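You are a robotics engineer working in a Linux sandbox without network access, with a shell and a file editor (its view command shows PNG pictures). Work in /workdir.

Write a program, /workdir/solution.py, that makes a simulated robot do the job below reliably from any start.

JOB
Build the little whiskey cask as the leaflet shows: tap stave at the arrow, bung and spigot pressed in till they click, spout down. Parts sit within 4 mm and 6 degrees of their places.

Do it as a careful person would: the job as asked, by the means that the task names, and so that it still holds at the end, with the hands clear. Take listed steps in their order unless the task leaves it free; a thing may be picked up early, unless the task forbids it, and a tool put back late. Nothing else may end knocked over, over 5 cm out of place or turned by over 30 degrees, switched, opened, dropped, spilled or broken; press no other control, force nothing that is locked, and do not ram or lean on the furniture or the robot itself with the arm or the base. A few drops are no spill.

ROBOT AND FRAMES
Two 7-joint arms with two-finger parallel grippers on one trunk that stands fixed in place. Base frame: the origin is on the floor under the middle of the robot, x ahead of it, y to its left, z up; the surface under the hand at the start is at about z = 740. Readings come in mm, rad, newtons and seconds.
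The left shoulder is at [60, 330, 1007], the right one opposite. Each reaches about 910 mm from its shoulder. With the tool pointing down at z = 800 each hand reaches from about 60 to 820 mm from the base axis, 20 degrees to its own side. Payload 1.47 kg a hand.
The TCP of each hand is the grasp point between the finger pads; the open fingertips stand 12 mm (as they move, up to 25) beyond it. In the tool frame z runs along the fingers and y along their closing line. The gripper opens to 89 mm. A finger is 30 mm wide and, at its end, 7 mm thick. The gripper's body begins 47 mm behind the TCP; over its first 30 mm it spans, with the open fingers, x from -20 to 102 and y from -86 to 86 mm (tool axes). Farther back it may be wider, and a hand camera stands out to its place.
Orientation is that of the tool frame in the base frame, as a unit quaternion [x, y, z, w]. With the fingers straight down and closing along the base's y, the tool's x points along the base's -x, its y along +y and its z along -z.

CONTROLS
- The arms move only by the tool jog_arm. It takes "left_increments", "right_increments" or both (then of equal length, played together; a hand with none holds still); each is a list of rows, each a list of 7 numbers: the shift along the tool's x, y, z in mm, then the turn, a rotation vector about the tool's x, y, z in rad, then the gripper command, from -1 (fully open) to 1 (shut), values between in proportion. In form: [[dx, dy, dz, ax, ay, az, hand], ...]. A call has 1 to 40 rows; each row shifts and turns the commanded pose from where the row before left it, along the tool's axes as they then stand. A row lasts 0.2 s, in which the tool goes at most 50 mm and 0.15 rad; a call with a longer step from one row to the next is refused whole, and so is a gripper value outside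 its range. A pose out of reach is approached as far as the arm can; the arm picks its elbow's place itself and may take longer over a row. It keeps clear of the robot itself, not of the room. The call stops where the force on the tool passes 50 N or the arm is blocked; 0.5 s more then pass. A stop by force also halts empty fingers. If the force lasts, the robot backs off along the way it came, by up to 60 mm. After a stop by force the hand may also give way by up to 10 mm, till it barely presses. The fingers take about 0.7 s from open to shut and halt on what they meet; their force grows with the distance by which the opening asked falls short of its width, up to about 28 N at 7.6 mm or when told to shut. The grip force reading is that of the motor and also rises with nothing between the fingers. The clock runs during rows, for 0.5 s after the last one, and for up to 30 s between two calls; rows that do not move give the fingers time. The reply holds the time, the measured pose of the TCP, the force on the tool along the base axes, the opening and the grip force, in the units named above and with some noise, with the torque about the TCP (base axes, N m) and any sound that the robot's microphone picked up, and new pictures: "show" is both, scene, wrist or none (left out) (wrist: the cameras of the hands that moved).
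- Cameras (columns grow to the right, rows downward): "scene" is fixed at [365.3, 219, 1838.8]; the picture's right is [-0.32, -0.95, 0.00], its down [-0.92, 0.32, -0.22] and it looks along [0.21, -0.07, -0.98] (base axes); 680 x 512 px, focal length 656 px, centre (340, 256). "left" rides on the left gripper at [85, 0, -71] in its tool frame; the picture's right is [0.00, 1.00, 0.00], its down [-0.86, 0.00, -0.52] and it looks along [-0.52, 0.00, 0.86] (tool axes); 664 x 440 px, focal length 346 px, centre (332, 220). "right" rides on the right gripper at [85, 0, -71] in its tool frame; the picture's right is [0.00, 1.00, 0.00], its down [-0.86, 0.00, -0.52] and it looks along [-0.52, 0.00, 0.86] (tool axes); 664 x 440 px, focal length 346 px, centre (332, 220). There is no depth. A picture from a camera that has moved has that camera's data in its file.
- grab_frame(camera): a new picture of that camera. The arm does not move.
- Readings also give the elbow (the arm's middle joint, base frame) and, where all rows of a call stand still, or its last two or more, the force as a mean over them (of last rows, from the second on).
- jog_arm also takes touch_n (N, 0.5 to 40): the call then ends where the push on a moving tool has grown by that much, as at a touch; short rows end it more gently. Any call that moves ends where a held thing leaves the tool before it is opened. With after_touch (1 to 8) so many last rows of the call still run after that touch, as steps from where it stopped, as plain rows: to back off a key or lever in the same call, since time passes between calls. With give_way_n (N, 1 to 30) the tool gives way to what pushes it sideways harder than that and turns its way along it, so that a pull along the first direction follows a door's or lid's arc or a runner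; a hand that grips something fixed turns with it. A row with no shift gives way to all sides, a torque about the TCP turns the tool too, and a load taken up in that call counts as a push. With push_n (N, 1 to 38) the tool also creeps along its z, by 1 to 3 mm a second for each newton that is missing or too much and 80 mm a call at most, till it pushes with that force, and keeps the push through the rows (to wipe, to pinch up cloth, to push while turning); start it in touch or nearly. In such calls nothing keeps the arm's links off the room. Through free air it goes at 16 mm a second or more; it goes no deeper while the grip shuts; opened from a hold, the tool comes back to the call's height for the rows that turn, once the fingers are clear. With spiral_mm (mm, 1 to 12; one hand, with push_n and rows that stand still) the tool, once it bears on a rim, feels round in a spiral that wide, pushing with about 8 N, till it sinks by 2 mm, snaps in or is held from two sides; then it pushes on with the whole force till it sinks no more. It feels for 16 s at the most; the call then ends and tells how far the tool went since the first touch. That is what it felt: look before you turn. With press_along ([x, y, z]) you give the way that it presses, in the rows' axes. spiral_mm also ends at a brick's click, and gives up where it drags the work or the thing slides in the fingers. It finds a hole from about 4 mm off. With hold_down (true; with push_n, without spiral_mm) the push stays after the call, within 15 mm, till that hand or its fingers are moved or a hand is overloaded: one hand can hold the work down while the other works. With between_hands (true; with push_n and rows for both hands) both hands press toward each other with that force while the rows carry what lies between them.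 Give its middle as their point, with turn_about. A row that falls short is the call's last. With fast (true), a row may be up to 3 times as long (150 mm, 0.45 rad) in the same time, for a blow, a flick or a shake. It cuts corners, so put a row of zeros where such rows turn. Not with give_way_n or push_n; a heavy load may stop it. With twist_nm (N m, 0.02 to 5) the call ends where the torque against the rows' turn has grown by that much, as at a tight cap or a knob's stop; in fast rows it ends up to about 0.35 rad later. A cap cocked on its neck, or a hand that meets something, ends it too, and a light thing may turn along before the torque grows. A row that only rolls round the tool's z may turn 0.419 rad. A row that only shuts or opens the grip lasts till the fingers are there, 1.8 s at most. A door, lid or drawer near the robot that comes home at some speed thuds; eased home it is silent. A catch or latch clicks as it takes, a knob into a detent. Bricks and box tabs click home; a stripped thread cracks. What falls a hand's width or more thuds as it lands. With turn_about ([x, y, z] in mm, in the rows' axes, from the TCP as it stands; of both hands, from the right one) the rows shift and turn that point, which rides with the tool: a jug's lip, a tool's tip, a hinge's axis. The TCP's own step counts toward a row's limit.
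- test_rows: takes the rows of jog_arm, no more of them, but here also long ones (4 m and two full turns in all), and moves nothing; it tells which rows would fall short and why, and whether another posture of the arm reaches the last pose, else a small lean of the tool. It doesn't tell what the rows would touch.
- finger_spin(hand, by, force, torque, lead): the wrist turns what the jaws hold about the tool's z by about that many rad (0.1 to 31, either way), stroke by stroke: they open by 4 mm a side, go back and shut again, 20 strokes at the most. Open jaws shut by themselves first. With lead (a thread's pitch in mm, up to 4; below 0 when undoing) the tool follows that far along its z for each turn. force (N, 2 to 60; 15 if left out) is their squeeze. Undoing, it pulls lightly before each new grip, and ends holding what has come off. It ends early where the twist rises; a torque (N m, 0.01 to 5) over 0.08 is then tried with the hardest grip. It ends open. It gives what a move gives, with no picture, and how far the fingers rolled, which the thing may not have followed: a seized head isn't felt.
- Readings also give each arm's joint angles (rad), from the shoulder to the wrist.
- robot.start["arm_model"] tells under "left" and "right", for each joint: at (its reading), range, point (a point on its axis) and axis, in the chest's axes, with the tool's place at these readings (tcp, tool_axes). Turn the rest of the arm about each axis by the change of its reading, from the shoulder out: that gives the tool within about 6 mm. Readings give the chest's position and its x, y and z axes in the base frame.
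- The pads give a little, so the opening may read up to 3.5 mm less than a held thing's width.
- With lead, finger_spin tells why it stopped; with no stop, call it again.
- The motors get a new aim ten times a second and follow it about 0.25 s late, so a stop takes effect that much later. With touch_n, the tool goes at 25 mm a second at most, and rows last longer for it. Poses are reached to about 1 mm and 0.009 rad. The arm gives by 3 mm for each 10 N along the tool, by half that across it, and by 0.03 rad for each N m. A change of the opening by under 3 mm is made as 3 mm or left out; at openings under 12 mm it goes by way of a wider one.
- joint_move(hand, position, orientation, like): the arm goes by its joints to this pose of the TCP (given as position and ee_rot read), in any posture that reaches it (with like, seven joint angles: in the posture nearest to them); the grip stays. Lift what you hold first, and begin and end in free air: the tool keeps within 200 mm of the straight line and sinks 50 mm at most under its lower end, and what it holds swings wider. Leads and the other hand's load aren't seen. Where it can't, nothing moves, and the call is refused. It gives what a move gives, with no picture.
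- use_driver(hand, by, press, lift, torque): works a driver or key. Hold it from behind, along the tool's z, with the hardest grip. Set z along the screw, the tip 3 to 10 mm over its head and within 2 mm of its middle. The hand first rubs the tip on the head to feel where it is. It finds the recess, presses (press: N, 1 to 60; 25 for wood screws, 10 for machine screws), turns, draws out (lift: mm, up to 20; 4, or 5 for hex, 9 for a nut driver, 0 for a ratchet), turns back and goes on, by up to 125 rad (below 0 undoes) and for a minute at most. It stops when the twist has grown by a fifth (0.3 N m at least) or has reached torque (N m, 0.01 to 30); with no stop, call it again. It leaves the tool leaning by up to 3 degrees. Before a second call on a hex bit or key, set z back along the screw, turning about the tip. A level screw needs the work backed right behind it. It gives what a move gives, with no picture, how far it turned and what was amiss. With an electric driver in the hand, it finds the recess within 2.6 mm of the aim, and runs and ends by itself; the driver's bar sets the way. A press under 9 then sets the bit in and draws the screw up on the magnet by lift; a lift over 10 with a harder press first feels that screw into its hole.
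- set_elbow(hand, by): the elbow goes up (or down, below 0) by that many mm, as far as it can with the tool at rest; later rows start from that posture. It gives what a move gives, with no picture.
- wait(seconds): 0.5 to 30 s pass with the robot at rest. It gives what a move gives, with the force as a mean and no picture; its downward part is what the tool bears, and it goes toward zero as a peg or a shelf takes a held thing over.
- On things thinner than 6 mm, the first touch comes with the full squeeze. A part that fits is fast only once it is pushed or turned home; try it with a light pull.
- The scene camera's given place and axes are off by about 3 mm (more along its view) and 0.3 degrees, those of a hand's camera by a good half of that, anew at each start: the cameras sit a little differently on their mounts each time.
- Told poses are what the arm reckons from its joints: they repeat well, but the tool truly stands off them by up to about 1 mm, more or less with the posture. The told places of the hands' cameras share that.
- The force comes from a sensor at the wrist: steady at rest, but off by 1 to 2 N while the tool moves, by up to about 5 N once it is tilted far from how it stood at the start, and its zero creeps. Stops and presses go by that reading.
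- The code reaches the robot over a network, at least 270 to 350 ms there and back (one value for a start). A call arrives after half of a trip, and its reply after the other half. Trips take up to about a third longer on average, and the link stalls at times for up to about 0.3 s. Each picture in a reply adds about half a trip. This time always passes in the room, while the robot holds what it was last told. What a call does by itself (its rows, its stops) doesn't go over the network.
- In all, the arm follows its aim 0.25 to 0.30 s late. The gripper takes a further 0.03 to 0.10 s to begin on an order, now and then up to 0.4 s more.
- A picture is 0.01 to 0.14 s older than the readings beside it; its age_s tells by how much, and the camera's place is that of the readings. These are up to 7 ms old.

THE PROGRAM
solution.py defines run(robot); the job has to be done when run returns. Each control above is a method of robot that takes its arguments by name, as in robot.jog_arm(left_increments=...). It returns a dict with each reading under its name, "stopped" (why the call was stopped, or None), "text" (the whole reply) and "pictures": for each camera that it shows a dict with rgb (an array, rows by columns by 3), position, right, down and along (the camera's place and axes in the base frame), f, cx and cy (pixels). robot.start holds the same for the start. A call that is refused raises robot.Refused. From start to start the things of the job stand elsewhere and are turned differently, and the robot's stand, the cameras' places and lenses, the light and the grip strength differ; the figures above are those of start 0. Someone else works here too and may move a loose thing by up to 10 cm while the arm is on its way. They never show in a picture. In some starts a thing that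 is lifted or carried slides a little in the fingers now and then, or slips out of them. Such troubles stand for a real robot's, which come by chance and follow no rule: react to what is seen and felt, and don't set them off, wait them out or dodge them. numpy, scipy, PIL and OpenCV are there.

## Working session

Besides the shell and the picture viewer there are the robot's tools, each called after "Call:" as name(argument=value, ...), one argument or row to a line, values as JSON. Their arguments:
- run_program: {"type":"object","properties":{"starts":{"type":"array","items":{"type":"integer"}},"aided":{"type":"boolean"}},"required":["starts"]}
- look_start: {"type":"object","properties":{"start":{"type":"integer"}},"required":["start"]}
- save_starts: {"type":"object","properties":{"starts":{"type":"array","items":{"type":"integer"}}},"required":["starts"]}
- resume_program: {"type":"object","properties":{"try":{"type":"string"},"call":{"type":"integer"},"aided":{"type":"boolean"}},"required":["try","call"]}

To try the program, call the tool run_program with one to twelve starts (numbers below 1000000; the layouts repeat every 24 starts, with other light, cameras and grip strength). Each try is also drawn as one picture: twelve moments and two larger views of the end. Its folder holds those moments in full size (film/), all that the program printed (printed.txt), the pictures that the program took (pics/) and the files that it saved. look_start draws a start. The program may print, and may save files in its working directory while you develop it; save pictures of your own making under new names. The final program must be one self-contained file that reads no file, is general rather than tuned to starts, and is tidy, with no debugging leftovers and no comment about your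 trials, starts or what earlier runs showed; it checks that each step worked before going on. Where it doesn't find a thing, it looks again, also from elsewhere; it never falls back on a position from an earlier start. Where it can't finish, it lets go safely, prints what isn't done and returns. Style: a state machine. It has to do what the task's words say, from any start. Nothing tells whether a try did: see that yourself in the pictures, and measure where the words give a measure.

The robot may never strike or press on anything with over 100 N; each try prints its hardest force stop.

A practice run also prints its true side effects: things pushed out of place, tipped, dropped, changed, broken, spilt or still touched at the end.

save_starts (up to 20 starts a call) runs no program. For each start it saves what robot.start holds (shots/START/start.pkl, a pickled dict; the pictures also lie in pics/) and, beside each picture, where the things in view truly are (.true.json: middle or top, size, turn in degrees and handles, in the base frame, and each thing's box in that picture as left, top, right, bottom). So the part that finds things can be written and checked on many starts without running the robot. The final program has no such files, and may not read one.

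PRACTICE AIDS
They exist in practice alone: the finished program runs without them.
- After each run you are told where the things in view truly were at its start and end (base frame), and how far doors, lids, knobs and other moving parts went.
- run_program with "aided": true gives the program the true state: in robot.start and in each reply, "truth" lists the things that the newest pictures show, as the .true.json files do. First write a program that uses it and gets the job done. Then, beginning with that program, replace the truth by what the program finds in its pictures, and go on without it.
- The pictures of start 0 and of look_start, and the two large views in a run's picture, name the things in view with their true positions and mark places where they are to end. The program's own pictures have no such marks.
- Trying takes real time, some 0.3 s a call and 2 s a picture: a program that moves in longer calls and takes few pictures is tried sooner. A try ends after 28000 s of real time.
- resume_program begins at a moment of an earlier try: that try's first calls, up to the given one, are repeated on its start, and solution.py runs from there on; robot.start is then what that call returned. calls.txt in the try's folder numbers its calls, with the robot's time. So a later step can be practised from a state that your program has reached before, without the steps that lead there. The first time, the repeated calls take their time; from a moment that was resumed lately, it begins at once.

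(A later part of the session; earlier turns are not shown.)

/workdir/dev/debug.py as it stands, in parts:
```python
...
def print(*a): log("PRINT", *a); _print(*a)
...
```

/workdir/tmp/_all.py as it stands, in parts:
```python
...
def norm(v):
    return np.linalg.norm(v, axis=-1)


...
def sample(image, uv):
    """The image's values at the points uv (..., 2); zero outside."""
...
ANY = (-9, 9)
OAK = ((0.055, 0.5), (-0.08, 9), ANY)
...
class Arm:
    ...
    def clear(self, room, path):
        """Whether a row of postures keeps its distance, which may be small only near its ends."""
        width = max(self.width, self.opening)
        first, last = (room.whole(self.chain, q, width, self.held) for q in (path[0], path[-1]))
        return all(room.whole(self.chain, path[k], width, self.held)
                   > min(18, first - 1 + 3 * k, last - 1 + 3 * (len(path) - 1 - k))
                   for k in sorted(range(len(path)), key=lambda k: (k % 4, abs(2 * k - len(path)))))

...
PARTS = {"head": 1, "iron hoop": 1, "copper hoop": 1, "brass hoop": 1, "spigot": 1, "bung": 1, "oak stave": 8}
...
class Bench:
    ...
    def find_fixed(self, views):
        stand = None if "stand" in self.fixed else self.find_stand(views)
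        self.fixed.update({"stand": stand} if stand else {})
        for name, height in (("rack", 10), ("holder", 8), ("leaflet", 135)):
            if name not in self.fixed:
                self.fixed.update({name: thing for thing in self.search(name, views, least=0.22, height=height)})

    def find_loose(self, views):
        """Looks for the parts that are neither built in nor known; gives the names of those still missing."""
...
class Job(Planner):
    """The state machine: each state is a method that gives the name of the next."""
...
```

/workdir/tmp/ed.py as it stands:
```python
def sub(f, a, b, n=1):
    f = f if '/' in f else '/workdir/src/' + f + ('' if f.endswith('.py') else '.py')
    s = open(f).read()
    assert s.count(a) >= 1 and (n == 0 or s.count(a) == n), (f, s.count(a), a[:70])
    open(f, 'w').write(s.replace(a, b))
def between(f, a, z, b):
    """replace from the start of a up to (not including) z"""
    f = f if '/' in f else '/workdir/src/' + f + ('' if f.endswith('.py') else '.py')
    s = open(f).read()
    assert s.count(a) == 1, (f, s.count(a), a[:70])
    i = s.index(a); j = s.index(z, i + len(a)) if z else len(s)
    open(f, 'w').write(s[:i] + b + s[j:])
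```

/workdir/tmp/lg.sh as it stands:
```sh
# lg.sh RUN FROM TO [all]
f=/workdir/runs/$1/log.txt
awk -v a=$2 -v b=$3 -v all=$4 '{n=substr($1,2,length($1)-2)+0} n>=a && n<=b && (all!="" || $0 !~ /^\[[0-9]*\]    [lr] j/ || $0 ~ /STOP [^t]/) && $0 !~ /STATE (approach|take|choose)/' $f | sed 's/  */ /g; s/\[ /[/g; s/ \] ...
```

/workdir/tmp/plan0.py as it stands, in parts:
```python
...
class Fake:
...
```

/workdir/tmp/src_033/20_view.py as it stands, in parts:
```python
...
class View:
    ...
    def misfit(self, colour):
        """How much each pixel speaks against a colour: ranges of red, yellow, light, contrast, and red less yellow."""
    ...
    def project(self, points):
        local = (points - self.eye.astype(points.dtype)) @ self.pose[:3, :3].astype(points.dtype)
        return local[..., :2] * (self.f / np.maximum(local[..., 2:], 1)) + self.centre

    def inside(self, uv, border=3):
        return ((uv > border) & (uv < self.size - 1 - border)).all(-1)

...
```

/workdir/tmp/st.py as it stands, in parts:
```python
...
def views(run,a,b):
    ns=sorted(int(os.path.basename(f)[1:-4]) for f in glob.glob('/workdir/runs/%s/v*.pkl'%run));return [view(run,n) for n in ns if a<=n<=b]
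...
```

View /workdir/tmp/o.jpg

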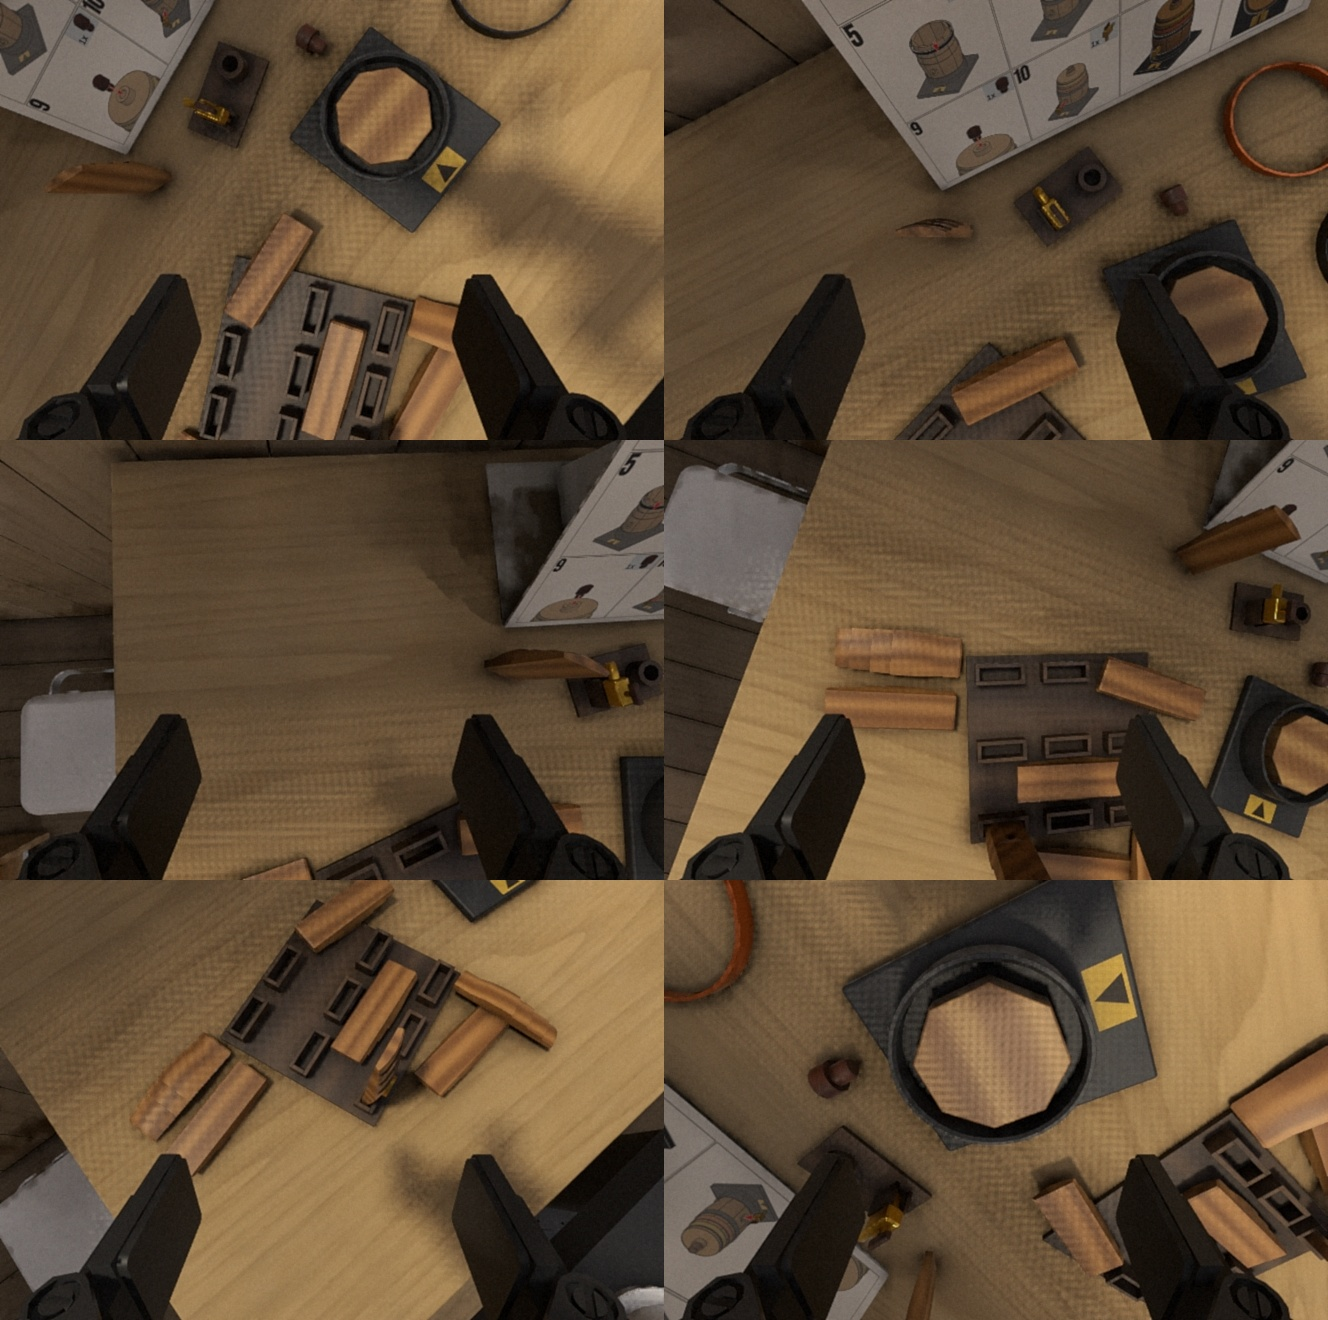

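```bash
cd /workdir && sed -n 1,140p src/20_view.py; cd tmp; cat > t76.py <<'EOF'
from st import *
V=views(sys.argv[1],int(sys.argv[2]),int(sys.argv[3]))
c=np.array(eval(sys.argv[4]),float); ims=[]
for v in V:
    u=v.project(c)
    if v.inside(u) and len(ims)<4:
        a=np.clip(u-110,0,v.size-220).astype(int); cut=lambda im:cv2.resize(im[a[1]:a[1]+220,a[0]:a[0]+220],None,fx=1.5,fy=1.5)
        g=lambda x:cv2.cvtColor(np.clip(x*255,0,255).astype(np.uint8),cv2.COLOR_GRAY2BGR)
        ims.append(np.vstack([cut(v.rgb[...,::-1]),cut(g(1-v.misfit(OAK))),cut(g(v.colours[0]*4+.3))]))
cv2.imwrite('o.jpg',np.hstack(ims))
EOF
```

```text
# ---------------------------------------------------------------- pictures and fitting shapes to them

def sample(image, uv):
    """The image's values at the points uv (..., 2); zero outside."""
    flat = np.asarray(uv, np.float32).reshape(-1, 2)
    n = len(flat)
    padded = np.zeros((n // 512 + 1, 512, 2), np.float32)
    padded.reshape(-1, 2)[:n] = flat
    values = cv2.remap(image, padded, None, cv2.INTER_LINEAR, borderMode=cv2.BORDER_CONSTANT)
    return values.reshape((-1,) + image.shape[2:])[:n].reshape(uv.shape[:-1] + image.shape[2:])


def blur(image, sigma):
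    return cv2.GaussianBlur(image, (0, 0), sigma)


def camera_pose(picture):
    return pose(picture["position"], frame(picture["along"], np.array(picture["right"], float)))


class View:
    """One picture with its camera pose, its colours relative to the bench, and its edges."""

    def __init__(self, picture, mount=np.eye(4), screens=(), bench=None):
        self.told = camera_pose(picture)
        self.pose = self.told @ mount
        self.f = float(picture["f"])
        self.centre = np.array([picture["cx"], picture["cy"]], np.float32) - 0.5
        self.size = np.array(picture["rgb"].shape[1::-1])
        self.screens = np.concatenate([np.zeros((0, 4, 3))] + list(screens))
        # Highlights are compressed by the camera; undoing that keeps colours alike in sun and shade.
        curve = np.interp(np.arange(256), [0, 190, 218, 245, 255], [0, 190, 222, 267, 297]).astype(np.float32)
        rgb = blur(curve[picture["rgb"]], 0.6)
        smooth = blur(rgb, 0.9) + 4
        red, yellow = np.log(smooth[..., 0] / smooth[..., 1]), np.log(smooth[..., 1] / smooth[..., 2])
        self.bench = self.bench_colour(smooth, red, yellow) if bench is None else bench
        self.red, self.yellow = red - self.bench[0], yellow - self.bench[1]
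        self.light = smooth[..., 1] / np.float32(self.bench[2])
        self.contrast = self.light / cv2.morphologyEx(self.light, cv2.MORPH_CLOSE, np.ones((17, 17), np.uint8))
        self.clipped = smooth[..., 0] > 288
        r, g, b = cv2.split(rgb)
        k_red, k_yellow = np.exp(self.bench[:2]).astype(np.float32)
        channels = cv2.merge([(r + g + b) / 3, 2.5 * (r / k_red - g), g - k_yellow * b])
        scale = 1 / (blur(channels[..., 0].copy(), 4) + 15)
        gx, gy = (cv2.Scharr(channels, -1, *d, scale=1 / 32) for d in ((1, 0), (0, 1)))
        # Edges as vectors of the doubled angle, so that only the part across a given line can be read off.
        doubled = np.dstack([(gx * gx - gy * gy).sum(2), 2 * (gx * gy).sum(2)])
        self.edges = doubled * (scale / (np.sqrt(norm(doubled)) + 1e-6))[..., None]
        self.open = (~self.mask(self.screens, 3)).astype(np.float32)
        self.misfits = {}

    def misfit(self, colour):
        """How much each pixel speaks against a colour: ranges of red, yellow, light, contrast, and red less yellow."""
        if colour not in self.misfits:
            if len(self.misfits) > 3:
                self.misfits.clear()
            match, images = 1, (self.red, self.yellow, self.light, self.contrast, self.red - self.yellow)
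            for image, (low, high), soft in zip(images, colour, (0.05, 0.07, 0.2, 0.15, 0.07)):
                match = match * np.clip(0.5 + np.minimum(image - low, high - image) / soft, 0, 1)
            self.misfits[colour] = np.where(self.clipped, np.minimum(1 - match, 0.4), 1 - match) * self.open
        return self.misfits[colour]

    def nearness(self):
        """For eight directions, how near each pixel is to an edge of that direction; stacked into one image."""
        planes = []
        for angle in np.arange(8) * np.pi / 4:
            strength = np.maximum(0, -self.edges @ heading(angle)[:2].astype(np.float32)) ** 2
            plane = strength / (strength + (1.3 * EDGE) ** 2)
            for _ in range(5):
                plane = np.maximum(plane, 0.82 * cv2.dilate(plane, np.ones((3, 3), np.uint8)))
            planes.append((255 * plane * self.open).astype(np.uint8))
        return np.concatenate(planes)

    def bench_colour(self, smooth, red, yellow):
        """The commonest wood colour in the picture: two colour ratios and its brightness."""
        wood = (smooth[..., 1] > 30) & (smooth[..., 0] < 235) & (red > 0.08) & (yellow > 0.22)
        if wood.sum() < 500:
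            return np.array([0.22, 0.4, 100], np.float32)
        counts, bins = np.histogram(red[wood], np.arange(0, 0.7, 0.01))
        wood &= np.abs(red - bins[ndimage.gaussian_filter1d(counts.astype(float), 1.5).argmax()] - 0.005) < 0.04
        return np.array([np.median(c[wood]) for c in (red, yellow, smooth[..., 1])], np.float32)

    @property
    def eye(self):
        return self.pose[:3, 3]

    def doubt(self, point):
        """The axes of the error with which this view alone places a thing."""
        distance = norm(point - self.eye)
        return frame(point - self.eye, self.pose[:3, 0]) * distance * (0.0012, 0.0012, 0.015)

    def project(self, points):
        local = (points - self.eye.astype(points.dtype)) @ self.pose[:3, :3].astype(points.dtype)
        return local[..., :2] * (self.f / np.maximum(local[..., 2:], 1)) + self.centre

    def inside(self, uv, border=3):
        return ((uv > border) & (uv < self.size - 1 - border)).all(-1)

    def hidden(self, points, quads, depth=1.5):
        """Which points lie more than depth behind one of the quads."""
        corners = quads - self.eye
        normal = np.cross(corners[:, 2] - corners[:, 0], corners[:, 3] - corners[:, 1])
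        reach = np.sum(normal * corners.mean(1), axis=1)
        rays = points - self.eye
        uv, box = self.project(points), self.project(quads)
        keep = ((reach < 0) & (box.max(1) > uv.min(0, initial=1e9)).all(1)
                & (box.min(1) < uv.max(0, initial=-1e9)).all(1))
        corners, normal, reach = corners[keep], normal[keep], reach[keep]
        sides = np.cross(corners, np.roll(corners, -1, axis=1)).reshape(-1, 3)
        within = (rays @ sides.T <= 1e-3).reshape(len(rays), len(normal), 4).all(2)
        share = reach / np.minimum(rays @ normal.T, -1e-9)
        return (within & (share < 1 - depth / norm(rays)[:, None])).any(1)

    def mask(self, quads, grow=0):
        """The pixels that the quads cover."""
        image = np.zeros(self.size[::-1], np.uint8)
        front = ((quads - self.eye) @ self.pose[:3, 2]).min(1) > 3
        for corners in np.clip(self.project(quads[front]), -1e4, 1e4):
            cv2.fillConvexPoly(image, np.round(corners * 4).astype(np.int32), 1, shift=2)
        return (cv2.dilate(image, np.ones((2 * grow + 1,) * 2, np.uint8)) if grow else image) > 0

    def shown_edges(self, shape, t, screens=None, bare=False):
        """The shape's edge samples that this view shows, and their weights; bare leaves out the hands' screens."""
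        facing = np.sum(shape.normals * (apply(inv(t), self.eye) - shape.points), axis=2) > 0
        outline = (facing[0] != facing[1]) & shape.convex
        k = np.flatnonzero(outline | (facing[0] & facing[1] & shape.sharp))
        k = k[self.inside(self.project(apply(t, shape.points[k])))]
        quads = [shape.placed(t)] + [self.screens] * (not bare) + [screens] * (screens is not None)
        k = k[~self.hidden(apply(t, shape.points[k]), np.concatenate(quads))]
        return k, shape.weights[k] * np.where(outline[k], 1.0, 0.4)

    def across(self, points, tangents, offsets):
        """Edge strength at the offsets (pixels) across projected edges, with the unit normals used."""
        uv = self.project(points)
        along = unit(self.project(points + 0.5 * tangents) - uv)
        normal = along[:, ::-1] * (1, -1)
        doubled = np.stack([normal[:, 0] ** 2 - normal[:, 1] ** 2, 2 * normal[:, 0] * normal[:, 1]], axis=1)
        field = sample(self.edges, uv[:, None] + offsets[:, None] * normal[:, None])
```

```bash
cd /workdir/tmp; sed -i 's/v.colours\[0\]/v.red/' t76.py; SEE=1 python3 t76.py 034_start508 10 24 "(445,290,750)"
```

```text
(no output)
```

View /workdir/tmp/o.jpg

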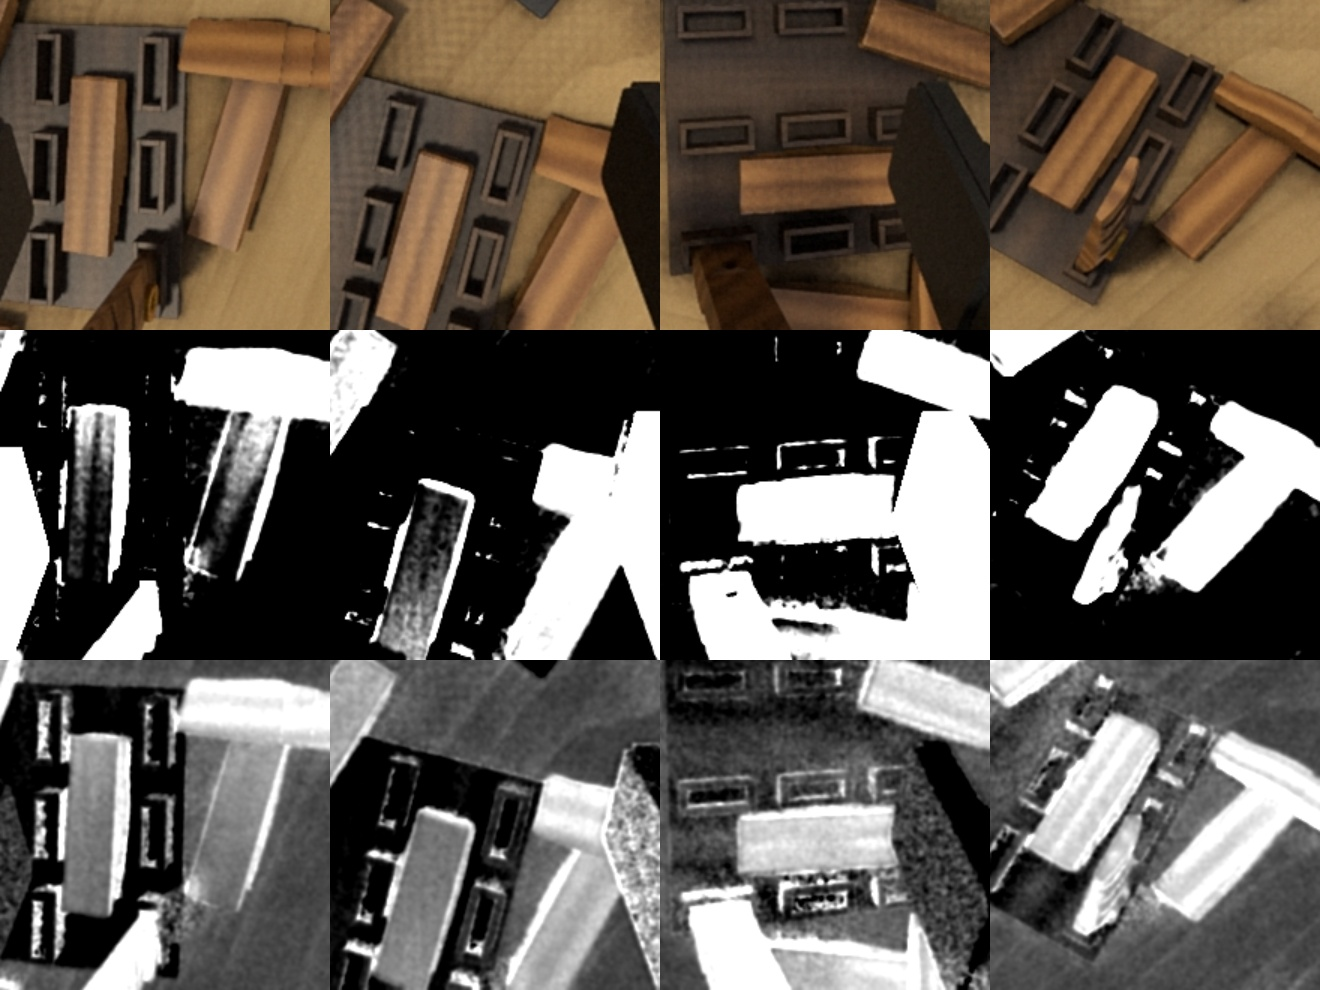

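```bash
cd /workdir/tmp; ls -d ../runs/*/ | xargs -n1 basename | cut -d_ -f1 | uniq -c | tr '\n' ' '; for r in ../runs/*; do [ -f $r/v002.pkl -o -f $r/v003.pkl ] && basename $r; done | wc -l; cat ../dev/data.py 2>/dev/null || cat data.py; cat > t77.py <<'EOF'
from st import *
V=views('034_start508',10,24)
for name,c in (('stave1',(493,309,760)),('stave1b',(480,340,760)),('stave2',(400,262,754)),('stave2b',(395,300,754)),('rack',(560,380,746)),('rack2',(490,350,746)),('bench',(330,300,740)),('bench2',(470,170,740))):
    s=name
    for v in V:
        u=v.project(np.array(c,float))
        if v.inside(u) and sample(v.open,u)>0: s+=' | %.2f %.2f %.1f'%tuple(sample(cv2.merge([v.red,v.yellow,v.light]),u))
    print(s)
print([v.bench.round(2) for v in V])
EOF
SEE=1 python3 t77.py
```

```text
      1 002       1 004       1 005       1 006       2 007      12 008      12 009       4 010       2 011       1 012       4 013       4 014       1 015       1 016       1 017       1 018       4 019       4 020       4 021       8 022       8 023      10 024       8 025      12 026      12 027       8 028       6 029      12 030       1 031      10 032      10 033       8 034 111
import glob,pickle,numpy as np,cv2
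def folder(lay):
    for s in range(100,124):
        if s%24==lay: return glob.glob('/workdir/runs/00[89]_start%d'%s)[0]
def shot(lay,n): return pickle.load(open(folder(lay)+'/%s.pkl'%n,'rb'))
def pic(lay,n): return list(shot(lay,n)['pictures'].values())[0]
def truth(lay):
    T=[]
    for n in ['l0','l1','l2','l3','l4','l5','l6','stand0','small0','small1','r0','r1','r2','s']:
        r=shot(lay,n)
        for t in r.get('truth',[]):
            if not any(u['name']==t['name'] and np.linalg.norm(np.subtract(u['centre'],t['centre']))<10 for u in T): T.append(t)
    return T
def tile(ims,cols,out='/workdir/tmp/a.png',sc=1):
    ims=[cv2.resize(i,None,fx=sc,fy=sc,interpolation=cv2.INTER_AREA if sc<1 else cv2.INTER_CUBIC) if sc!=1 else i for i in ims]
    ims=[np.dstack([i]*3) if i.ndim==2 else i for i in ims]
    H=max(i.shape[0] for i in ims);W=max(i.shape[1] for i in ims)
    rows=-(-len(ims)//cols); o=np.zeros((H*rows,W*cols,3),np.uint8)
    for k,i in enumerate(ims): o[k//cols*H:k//cols*H+i.shape[0],k%cols*W:k%cols*W+i.shape[1]]=i
    cv2.imwrite(out,o)
stave1 | 0.04 -0.11 0.9 | 0.03 -0.08 1.3 | 0.13 0.00 0.8 | 0.19 0.09 0.7
stave1b | 0.04 -0.11 1.0 | 0.06 -0.04 1.3 | 0.16 0.02 0.8 | 0.16 0.06 0.8
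stave2 | 0.06 -0.07 1.0 | 0.05 -0.03 1.2 | 0.09 0.09 1.5 | 0.14 0.07 1.0 | 0.13 0.14 1.0
stave2b | 0.04 -0.08 1.2 | 0.08 0.08 1.5 | 0.11 -0.02 0.8 | 0.14 0.11 1.0
rack | -0.10 -0.23 1.0 | -0.04 -0.24 0.7 | -0.03 -0.24 0.5
rack2 | 0.05 -0.09 1.1 | 0.05 -0.01 1.5 | 0.13 0.04 1.1 | 0.13 0.08 0.9
bench | -0.01 0.02 1.2 | -0.01 -0.00 1.1
bench2 | -0.00 0.02 1.1 | -0.01 0.02 1.2 | -0.01 0.04 1.6 | -0.01 0.01 1.1
[array([  0.23,   0.42, 122.01], dtype=float32), array([  0.22,   0.4 , 117.85], dtype=float32), array([ 0.23,  0.37, 90.22], dtype=float32), array([ 0.23,  0.34, 75.13], dtype=float32), array([ 0.23,  0.34, 73.38], dtype=float32), array([ 0.23,  0.37, 86.49], dtype=float32), array([  0.22,   0.41, 119.31], dtype=float32)]
```

```bash
cd /workdir/tmp; grep -n "misfit(" ../src/*.py | cut -c1-140; cat > e73.py <<'EOF'
from ed import *
between('20_view','''    def misfit(self, colour):''','''    @functools.cached_property
    def nearness''','''    def match(self, ranges):
        """How well each pixel lies in ranges of red, yellow, light, contrast, and red less yellow."""
        match, images = 1, (self.red, self.yellow, self.light, self.contrast, self.red - self.yellow)
        for image, (low, high), soft in zip(images, ranges, (0.05, 0.07, 0.2, 0.15, 0.07)):
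            match = match * np.clip(0.5 + np.minimum(image - low, high - image) / soft, 0, 1)
        return match

    def misfit(self, colour):
        """How much each pixel speaks against a colour, which is a list of the ranges that it may show in."""
        key = tuple(colour)
        if key not in self.misfits:
            if len(self.misfits) > 3:
                self.misfits.clear()
            misfit = np.maximum(0, 1 - sum(self.match(ranges) for ranges in colour))
            self.misfits[key] = np.where(self.clipped, np.minimum(misfit, 0.4), misfit) * self.open
        return self.misfits[key]

''')
between('30_find','OAK = ((0.055','QUARTERS =','''OAK = [((0.055, 0.5), (-0.08, 9)), ((0.015, 0.1), (-0.17, 0), (0.7, 9), ANY, (0.07, 9))]  # plain, and under glare
PALE_OAK = [((0.035, 0.25), (-0.1, 0.25))]
GREY = [((-9, -0.06), (-9, -0.15), (-9, 1.6))]
UMBER = [((-0.11, 0.14), (-9, -0.07), (-9, 1.6))]
PAPER = [((-9, -0.04), (-9, -0.1), (0.6, 9))]
IRON = [((-9, 0.08), (-9, 0.15), ANY, (-9, 0.8))]
COPPER = [((0.15, 9), (0.03, 9))]
BRASS = [((-0.1, 0.3), (0.22, 9))]
BOSS_BRASS = [((-0.1, 0.3), (0.4, 9))]
LABEL = [((-0.2, 0.3), (0.12, 9))]
WALNUT = [((0.04, 0.45), (-9, 0.12), ANY, ANY, (0.12, 9))]
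''')
EOF
python3 e73.py; SEE=1 python3 t76.py 034_start508 10 24 "(445,290,750)"
cat > t78.py <<'EOF'
"""first surveys of debug runs: staves found, with and without the glare colour"""
from st import *
import _all
if sys.argv[1]=='old': del OAK[1]
runs=sorted(os.path.basename(r) for r in glob.glob('/workdir/runs/03[0-4]_*')+glob.glob('/workdir/runs/02[6-9]_*') if glob.glob(r+'/v00[23].pkl'))[::-1]
seen=set()
for run in runs[int(sys.argv[2]):int(sys.argv[3])]:
    s=int(run.split('start')[1]); lay=s%24
    if s in seen: continue
    seen.add(s)
    V=views(run,0,27)[:11]
    j=Job(Fake()); t0=time.time()
    try: j.find_fixed(V)
    except Exception as e: print(run,e); continue
    for n in [k for k in PARTS if k!='oak stave']: _all.PARTS.pop(n)
    j.find_loose(V)
    T=np.array([x['centre'] for x in tr(lay,'oak stave')+tr(lay,'tap stave')])
    d=[(norm(T-t.middle).min(),t) for t in j.loose]
    print(run,'ok',sum(x<7 for x,_ in d),'bad',[(round(x),round(t.score,2)) for x,t in d if x>=7],'strays',len(j.strays),'min %.2f'%min(t.score for t in j.loose),'%.0fs'%(time.time()-t0),flush=True)
EOF
(SEE=1 timeout 2400 python3 t78.py old 0 48 > o1.txt 2>&1 &) ; sleep 5; (SEE=1 timeout 2400 python3 t78.py new 0 48 > o2.txt 2>&1 &) ; sleep 60; cat o1.txt o2.txt
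```

```text
../src/20_view.py:53:    def misfit(self, colour):
../src/30_find.py:168:        misfit = cv2.erode(view.misfit(kind.colour), np.ones((3, 3), np.uint8))
../src/30_find.py:187:            own = (v.misfit(kind.colour) < 0.3) & (v.open > 0) & ~v.mask(cover, 3)
../src/30_find.py:233:        values = sample(cv2.merge([v.misfit(kind.colour), v.open]), v.project(core)).sum(1)
../src/30_find.py:297:        misfit += sample(v.misfit(colour), uv).sum()
034_start513 ok 8 bad [] strays 0 min 0.62 29s
034_start513 ok 8 bad [] strays 0 min 0.62 25s
```

View /workdir/tmp/o.jpg

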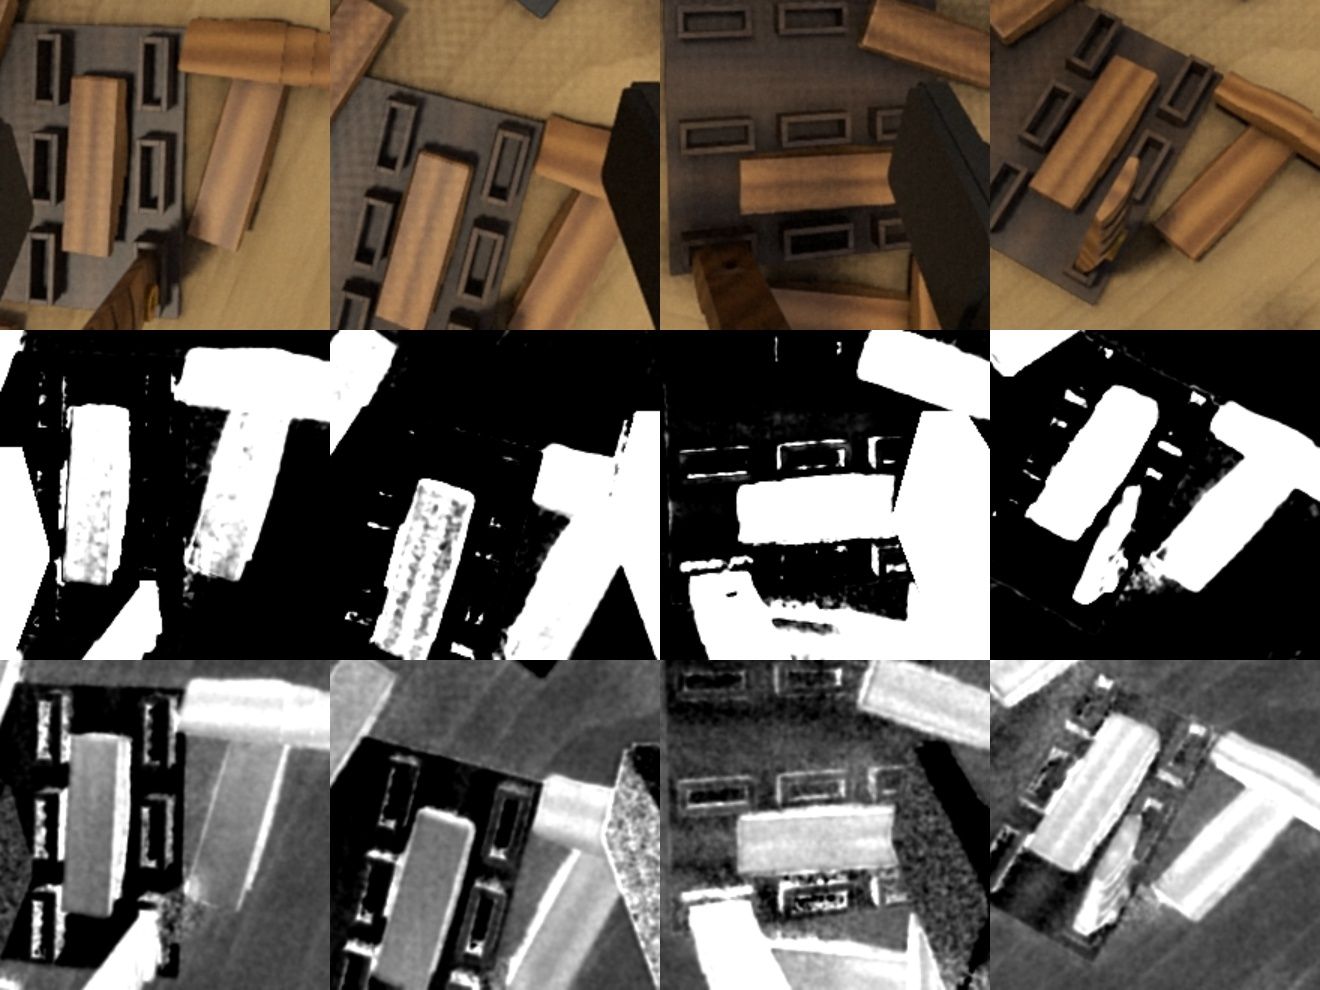

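```bash
cd /workdir && n=$(grep -n "STATE set_head" runs/034_start506/log.txt | head -1 | sed 's/.*\[\([0-9]*\)\].*/\1/'); W=150 bash tmp/lg.sh 034_start506 $((n-12)) $((n+62)) all | sed 's/stops so far.*//' | head -120
```

```text
[747] r jog_ 1 [666. -240.5 868.2] w 88.8 F [-0.2 0.6 1.] t 1364.2
[749] r join 0 [721.9 -269.6 854.7] w 88.8 F [-0.8 1.1 0.5] t 1367.8
[750] refit head True 0.68 [722.5 -270.8 754.3] tilt 0.2 [0.7 -1.8 -0.1 -0.4 -0.2 -0.3] 
[750] TAKE right head [722. -271. 754.] tilt 0 cost 2.0 final 1 width 31.8 open 47.8 at [-0. 0. 40.1] way [0. 0. -1.] down 0
[751] r jog_ 1 [722.4 -270.6 855.8] w 48.1 F [-0.3 1. 0.2] t 1370.3
[752] r jog_ 1 [722.4 -270.6 855.8] w 48.1 F [-0.3 1.1 0.] t 1371.4
[753] r jog_ 2 [722.4 -270.9 816.7] w 48.1 F [-0.1 1. 0.3] t 1372.7
[754] r jog_ 1 [722.3 -271. 816.7] w 48.1 F [-0.2 0.7 0.6] t 1373.9
[755] r jog_ 1 [722.9 -270.3 815.4] w 48.1 F [-0.9 0.8 0.5] t 1375.1
[756] r jog_ 8 T [722.6 -270.5 779.5] w 48.1 F [-0.3 0.9 0.4] t 1377.6
[756] feel left -0.7
[757] r jog_ 1 [722.6 -270.5 779.5] w 31.1 F [-0.6 1.3 0.4] t 1379.2
[758] r jog_ 6 [722.2 -270.7 805.2] w 31.1 F [-0.1 0.8 -0.6] t 1381.3
[759] r jog_ 2 [722.1 -270.9 854.6] w 31.1 F [-0.7 0.7 -0.9] t 1382.6
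[759] STATE set_head built 11 real 1447
[761] r join 0 [537.9 52.7 1026.3] w 31.1 F [-0.9 0.8 -0.2] t 1385.2
[762] r join 0 [561.6 69.6 955.4] w 31.1 F [-0.7 0.9 -0.6] t 1386.6
[764] load 0.50 [0.5 -0.2 -1.9 -0.3 -0. -0.] 
[764] sighted True [-1.1 1.6 0.4 0. 0. 0.2]
[765] r jog_ 3 [560.4 70.7 933.4] w 31.1 F [-0.3 1.1 -0.1] t 1389.8
[766] r jog_ 1 [560.4 70.6 934.1] w 31.1 F [-0.4 0.8 -0.8] t 1390.9
[767] r jog_ 1 [560.4 70.5 934.] w 31.1 F [-0.1 1.1 -0.6] t 1392.0
[769] load 0.54 [1. -0.1 -0.2 0.1 -0.2 -0.1] 
[769] sighted True [-0.2 -0.1 0.1 0. -0. 0.]
[770] r jog_ 1 [561.6 67.6 933.7] w 31.1 F [-0.4 1.2 -0.8] t 1394.8
[771] r jog_ 1 [561.5 67.8 933.3] w 31.1 F [0. 1. -0.3] t 1396.0
[772] r jog_ 8 T [562.1 67.9 927.7] w 31.1 F [-0.8 0.7 0.] t 1398.1 STOP touch
[772] feel left 10.1
[773] r jog_ 4 [560.6 68.3 926.8] w 31.1 F [0.8 1.5 7.8] t 1415.6 the right tool went since the first touch=[-1.8, -0.4, -0.6]
[773] PRINT set_head: the head doesn't go in
[773] STATE recover built 11 real 1520
[774] r jog_ 4 [560.8 68.7 949.3] w 31.1 F [-0.9 0.8 -0.5] t 1417.3
[775] r jog_ 1 [561.7 70.6 956.] w 31.1 F [-0.5 1. -0.8] t 1418.4
[775] STATE set_head built 11 real 1525
[777] r jog_ 1 [562.8 67.5 953.8] w 31.1 F [-0.9 1.2 -1.3] t 1420.1
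[779] load 0.50 [-0.4 -0.1 -0.2 0.1 -1.3 -0.3] 
[779] sighted True [-0.4 1.2 -0.1 0. 0. 0.2]
[780] r jog_ 3 [561.4 68.7 932.9] w 31.1 F [-0.5 0.8 -0.8] t 1423.4
[782] load 0.53 [0.4 -0.1 -0.1 -0.1 -0. -0.] 
[782] sighted True [-0.6 0.8 0.1 0. -0. 0.1]
[783] r jog_ 1 [561.5 68.5 932.9] w 31.1 F [-0.7 0.7 -0.4] t 1426.2
[784] r jog_ 1 [561.5 68.5 932.9] w 31.1 F [-0.7 0.6 -0.6] t 1427.3
[785] r jog_ 1 [561.5 68.5 932.9] w 31.1 F [-0.7 0.6 -0.3] t 1428.4
[786] r jog_ 8 T [561.9 67.7 928.2] w 31.1 F [-0.8 0.3 0.1] t 1430.6 STOP touch
[786] feel left 10.9
[787] r jog_ 4 [563.7 70.1 928.1] w 31.1 F [-1.8 0. 7.5] t 1448.1 the right tool went since the first touch=[1.1, 2.4, -0.3]
[787] PRINT set_head: the head doesn't go in
[787] STATE recover built 11 real 1602
[788] r jog_ 4 [562.8 66.8 947.] w 31.1 F [-0.4 1.1 -0.8] t 1449.8
[789] r jog_ 1 [563.6 68.1 954.3] w 31.1 F [-0.2 0.6 -0.8] t 1451.0
[789] STATE set_head built 11 real 1608
[791] r jog_ 1 [562.8 67.2 954.] w 31.1 F [-0.5 0.9 -0.3] t 1452.7
[793] load 0.53 [-0.1 -0.1 0.2 -0.1 -0.1 -0.1] 
[793] sighted True [-0. 1.3 0.1 0. 0. 0.3]
[794] r jog_ 3 [562.2 68.3 933.] w 31.1 F [-0.6 1. -0.6] t 1455.9
[796] load 0.52 [-0.1 -0. -0. 0.3 -0.1 -0.1] 
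[796] sighted True [-0.2 0.3 -0.1 0. -0. -0.]
[797] r jog_ 1 [562.2 68.4 932.6] w 31.1 F [-0.2 0.8 -0.6] t 1458.7
[798] r jog_ 1 [563.1 67.4 932.9] w 31.1 F [-0.5 0.7 -0.5] t 1460.0
[799] r jog_ 1 [561.7 67.4 932.9] w 31.1 F [-1. 1. -0.4] t 1461.1
[800] r jog_ 8 T [562.3 67.2 928.4] w 31.1 F [-0.5 0.6 0.7] t 1463.1 STOP touch
[800] feel left 11.2
[801] r jog_ 4 [563.1 66.3 927.9] w 31.1 F [0. 2.2 6.9] t 1480.6 the right tool went since the first touch=[0.5, -1.6, -0.3]
[801] PRINT set_head: the head doesn't go in
[801] STATE recover built 11 real 1677
[802] r jog_ 4 [562.6 66.2 948.] w 30.7 F [-0.6 1. -0.6] t 1482.4
[803] r jog_ 1 [564.3 67.9 953.8] w 30.7 F [-0.7 1.2 -0.8] t 1483.5
[803] STATE set_down built 11 real 1683
[805] r join 0 [400.2 -282.2 892.7] w 30.7 F [-0.2 1. -0.3] t 1486.9
[806] r join 0 [400.4 -282.6 821.8] w 30.7 F [0. 1.1 -0.6] t 1488.2
[808] load 0.58 [-2.2 0.4 1.5 0.2 -0.1 -0.3] 
[809] r jog_ 2 [400.1 -280.9 787.8] w 30.7 F [-0.5 1.2 -0.8] t 1491.2
[810] r jog_ 1 [401. -280.3 787.6] w 30.7 F [-0.3 1.4 -0.2] t 1492.4
[812] load 0.44 [0.2 0.2 -0.4 0. -0.1 0.] 
[813] r jog_ 1 [400.2 -281.2 782.] w 30.7 F [-0.6 1.1 -0.4] t 1495.1
[814] r jog_ 4 T [400.4 -281. 780.4] w 30.7 F [-0.6 1.3 1.1] t 1497.1 STOP touch
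[814] feel left 2.3
[815] r jog_ 1 [400.4 -281. 780.4] w 51.1 F [-0.2 1. 0.5] t 1498.5
[816] r jog_ 5 [399.7 -282.4 830.] w 51.1 F [-0.5 0.8 0.2] t 1500.4
[818] refit head True 0.60 [401.2 -280.2 754.3] tilt 0.2 [0.9 0.1 -1.3 -0.1 0.1 2.1] 
[819] r join 0 [427.9 -351.7 861.2] w 51.1 F [0.3 1.2 1.3] t 1504.2
[820] r jog_ 1 [427.5 -351.3 860.8] w 88.8 F [0.2 1.6 1.5] t 1505.8
```

```bash
cd /workdir && grep -n "stand moved\|camera\|   stand\|PRINT\|sighted" runs/034_start506/log.txt | sed 's/  */ /g' | cut -c1-150 | head -70; sed -n 140,262p src/20_view.py
```

```text
15:[23] stand 0.64 [571. 73. 761.] tilt 0
36:[29] camera left [-0.8 -0.9 1.9 -1.1 1.7 -0. ] told [-0.5 1. 0.8 0. 0. 0. ] stand [559.49 72.09 740. ] 6.522074757250365
37:[29] stand moved [ 0.5 0.8 -0. -0. 0. -0. ]
42:[36] camera right [ 2.7 -0.7 0.1 -2.4 -2.8 3.4] told [-0.6 -0.4 0.7 0. 0. 0. ] stand [560.72 70.67 740. ] 6.31702653567537
61:[36] stand 0.64 [572. 74. 761.] tilt 0
107:[61] sighted True [ 0.6 -0.1 -0. -0. -0. 0.2]
144:[92] sighted True [ 0.4 0.5 -0. -0. -0. 0.1]
214:[154] sighted True [ 0.1 0.7 -0. 0. -0. 0.2]
241:[174] PRINT take: the oak stave isn't between the fingers as it should be
265:[200] stand 0.64 [572. 74. 761.] tilt 0
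304:[214] PRINT set_down: the right arm was stopped: stopped (left hand): the held thing left the tool; the commanded pose is now the measured one
324:[239] stand 0.64 [572. 74. 761.] tilt 0
410:[308] sighted True [-0. 0.6 -0. 0. -0. 0.1]
481:[371] sighted True [-0. -0.1 -0. -0. 0. -0. ]
587:[469] stand moved [ 1.7 -2.5 0. -0. -0. -0.4]
589:[471] PRINT set_stave: the stand has moved
602:[484] sighted True [-0.4 0.8 0. 0. 0. -0.4]
673:[548] sighted True [-0.6 2.8 0.3 -0. -0. 0. ]
775:[640] sighted True [-0.9 2.5 -0. 0. -0. 0.4]
814:[672] sighted True [-0.4 0.6 -0.6 -0. 0. 0.4]
817:[675] sighted True [-0.2 0.2 -0.7 0. 0. 0.5]
850:[702] sighted True [-0.9 0.1 0.3 -0. 0. -0. ]
854:[706] sighted True [-1. -0.1 0.1 -0. -0. -0.2]
886:[733] sighted True [-1.3 2.1 0.6 0. -0. 0. ]
890:[737] sighted True [-1.2 1.6 0.5 0. 0. 0. ]
922:[764] sighted True [-1.1 1.6 0.4 0. 0. 0.2]
927:[769] sighted True [-0.2 -0.1 0.1 0. -0. 0. ]
933:[773] PRINT set_head: the head doesn't go in
940:[779] sighted True [-0.4 1.2 -0.1 0. 0. 0.2]
943:[782] sighted True [-0.6 0.8 0.1 0. -0. 0.1]
950:[787] PRINT set_head: the head doesn't go in
957:[793] sighted True [-0. 1.3 0.1 0. 0. 0.3]
960:[796] sighted True [-0.2 0.3 -0.1 0. -0. -0. ]
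967:[801] PRINT set_head: the head doesn't go in
1005:[836] sighted True [ 0.3 0.7 -0.2 0. 0. 0.2]
1010:[841] sighted True [ 0.1 -0.2 -0.2 0. -0. 0. ]
1017:[846] PRINT set_head: the head doesn't go in
1023:[849] PRINT unload: the head slipped out of the right hand
1041:[874] stand 0.64 [574. 71. 761.] tilt 0
1081:[894] sighted True [-0.1 1.3 -0.1 0. 0. 0.4]
1084:[897] sighted True [-0.2 1.7 -0. -0. 0. 0.4]
1153:[958] sighted True [ 0.4 1.3 -0. 0. 0. 0. ]
1156:[961] sighted True [ 0.2 1.6 -0.1 0. 0. 0. ]
1242:[1037] sighted False [0. 0. 0. 0. 0. 0.]
1246:[1041] sighted False [0. 0. 0. 0. 0. 0.]
1287:[1080] PRINT The cask is built.
    def across(self, points, tangents, offsets):
        """Edge strength at the offsets (pixels) across projected edges, with the unit normals used."""
        uv = self.project(points)
        along = unit(self.project(points + 0.5 * tangents) - uv)
        normal = along[:, ::-1] * (1, -1)
        doubled = np.stack([normal[:, 0] ** 2 - normal[:, 1] ** 2, 2 * normal[:, 0] * normal[:, 1]], axis=1)
        field = sample(self.edges, uv[:, None] + offsets[:, None] * normal[:, None])
        return np.maximum(0, np.sum(field * doubled[:, None], axis=2)), uv, normal

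    def pulls(self, shape, t, shown, reach):
        """How far each shown edge sample is from a picture edge: Jacobian by a nudge of t, misses and weights."""
        k, weights = shown
        points = apply(t, shape.points[k])
        offsets = np.arange(-np.ceil(reach * 2) - 1, np.ceil(reach * 2) + 1.1, 0.75)
        strength, uv, normal = self.across(points, shape.tangents[k] @ t[:3, :3].T, offsets)
        left, mid, right = strength[:, :-2], strength[:, 1:-1], strength[:, 2:]
        merit = (mid >= left) * (mid > right) * mid / (mid + EDGE) * np.exp(-0.5 * (offsets[1:-1] / (1.3 * reach)) ** 2)
        rows, best = np.arange(len(k)), merit.argmax(1)
        left, mid, right = left[rows, best], mid[rows, best], right[rows, best]
        miss = offsets[best + 1] + 0.375 * np.clip((left - right) / np.minimum(left - 2 * mid + right, -1e-6), -1, 1)
        depth = (points - self.eye) @ self.pose[:3, 2]
        slope = np.c_[normal * self.f, -np.sum(normal * (uv - self.centre), axis=1)] / depth[:, None]
        slope = slope @ self.pose[:3, :3].T
        trust = (merit[rows, best] > 0) * mid ** 2 / (mid ** 2 + EDGE ** 2)
        return np.c_[slope, np.cross(points - t[:3, 3], slope)], miss, weights * trust

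    def agreement(self, shape, t, shown):
        """The weight of the shown samples that lie on a picture edge."""
        if not len(shown[0]):
            return 0.0
        _, miss, weights = self.pulls(shape, t, shown, 1.0)
        return np.sum(weights * np.exp(-0.5 * (miss / 1.1) ** 2))


EDGE = 0.035
FREE = (30, 30, 30, 0.5, 0.5, 0.5)
FLAT = (30, 30, 0.02, 1e-4, 1e-4, 0.5)
IN_HAND = (3, 0.3, 3, 0.04, 0.1, 0.04)
PINNED = (0.02, 0.02, 0.02, 1e-4, 1e-4, 1e-4)


def best_step(parts, prior, home, reach):
    """A robust least-squares step; parts are (Jacobian, misses, weights, Jacobian by that view's own error)."""
    slope, miss, weights = (np.concatenate(p) for p in list(zip(*parts))[:3])
    own = block_diag(*(part[3] for part in parts))
    slope, stiffness = np.c_[slope, own], block_diag(prior, np.eye(own.shape[1]))
    step = np.zeros(len(stiffness))
    pull = stiffness @ np.r_[home, step[len(home):]]
    for scale in (reach, 0.6 * reach, 0.5 * reach):
        weighted = slope.T * (weights / (1 + ((miss - slope @ step) / scale) ** 2) / (2 * reach))
        step = np.linalg.solve(weighted @ slope + stiffness, weighted @ miss + pull)
    return step[:len(home)]


def fit(shape, t, views, slack=FREE, reaches=(5, 3, 2, 1.2, 1), screens=None, axes=np.eye(3)):
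    """Refines the shape's pose on the views' edges; slack is how far it may stray, along and about the axes.

    Gives the pose, the share of its shown edges that the pictures bear out, and how much of them shows.
    """
    both = np.kron(np.eye(2), axes)
    prior = both @ np.diag(1 / np.square(slack)) @ both.T
    first, shown, shown_at = t, None, None
    for reach in reaches:
        if shown is None or np.dot(apart(t, shown_at), (1, 40)) > 5:
            shown, shown_at = [v.shown_edges(shape, t, screens) for v in views], t
        pulls = [(v, *v.pulls(shape, t, s, reach)) for v, s in zip(views, shown) if len(s[0])]
        if not pulls:
            return t, 0.0, 0.0
        parts = [(slope, miss, weights, slope[:, :3] @ v.doubt(t[:3, 3])) for v, slope, miss, weights in pulls]
        t = nudged(t, best_step(parts, prior, offset(t, first), reach))
    total = sum(s[1].sum() for s in shown)
    return t, sum(v.agreement(shape, t, s) for v, s in zip(views, shown)) / (total + 1e-6), total


def seen_fingers(views, tool):
    """The shift of the open fingers that suits their edges in the pictures best."""
    def merit(shift):
        return sum(v.agreement(FINGERS, v.told @ pose(shift) @ tool, s) for v, s in zip(views, shown))

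    shown, best = [v.shown_edges(FINGERS, v.told @ tool, bare=True) for v in views], np.zeros(3)
    for across, along in ((np.linspace(-3, 3, 13), (-2, 0, 2)), ((-0.3, 0, 0.3), (-0.7, 0, 0.7))):
        best = max(best + grid(across, across, along), key=merit)
    return inv(tool) @ pose(best) @ tool


def calibrate(shape, t, views, mount, screens, slack=FLAT, tool=None):
    """Finds from views of one thing how a hand's camera sits; gives the thing's pose, the mount and their merit.

    With tool, the pose of the tool in the told camera's frame, the open fingers then serve as a second mark.
    """
    prior = np.diag(1 / np.square(np.r_[slack, [2.0] * 3, [0.004] * 3, [0.15] * 3, [0.01] * 3]))
    first, fingers, trust = t, np.eye(4), 2 / len(views)
    if tool is not None:
        fits = [calibrate(shape, t, views, shifted(mount, by), screens, slack)
                for by in [np.zeros(3), *ring(3.5, 0, 4)]]
        t, mount, _ = max(fits, key=lambda found: found[2])
        t, mount, _ = calibrate(shape, t, views, mount, screens, slack)
        fingers = seen_fingers(views[-2:], tool)
    for reach in (5, 3, 2, 1.5, 1.2, 1) if tool is None else (1.5, 1.2, 1, 1):
        parts = []
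        for v in views:
            v.pose = v.told @ mount
            marks = [(shape, t, v.shown_edges(shape, t, screens))]
            if tool is not None:
                k, weights = v.shown_edges(FINGERS, v.told @ tool @ fingers, bare=True)
                marks.append((FINGERS, v.told @ tool @ fingers, (k, trust * weights * (FINGERS.points[k, 2] > -24))))
            for mark, at, shown in marks:
                if len(shown[0]):
                    slope, miss, weights = v.pulls(mark, at, shown, reach)
                    lever = slope[:, 3:] + np.cross(at[:3, 3] - v.eye, slope[:, :3])
                    by_mount = -np.c_[slope[:, :3], lever] @ np.kron(np.eye(2), v.told[:3, :3])
                    by_fingers = slope @ np.kron(np.eye(2), at[:3, :3]) * (mark is FINGERS)
                    slope = slope * (mark is shape)
                    own = slope[:, :3] @ v.doubt(t[:3, 3]) * (len(views) > 1)
                    parts.append((np.c_[slope, by_mount, by_fingers], miss, weights, own))
        if parts:
            step = best_step(parts, prior, np.r_[offset(t, first), offset(mount, SAME), offset(fingers, SAME)], reach)
            t, mount, fingers = nudged(t, step[:6]), nudged(mount, step[6:12]), nudged(fingers, step[12:])
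    for v in views:
        v.pose = v.told @ mount
    return t, mount, sum(v.agreement(shape, t, v.shown_edges(shape, t, screens)) for v in views)
```

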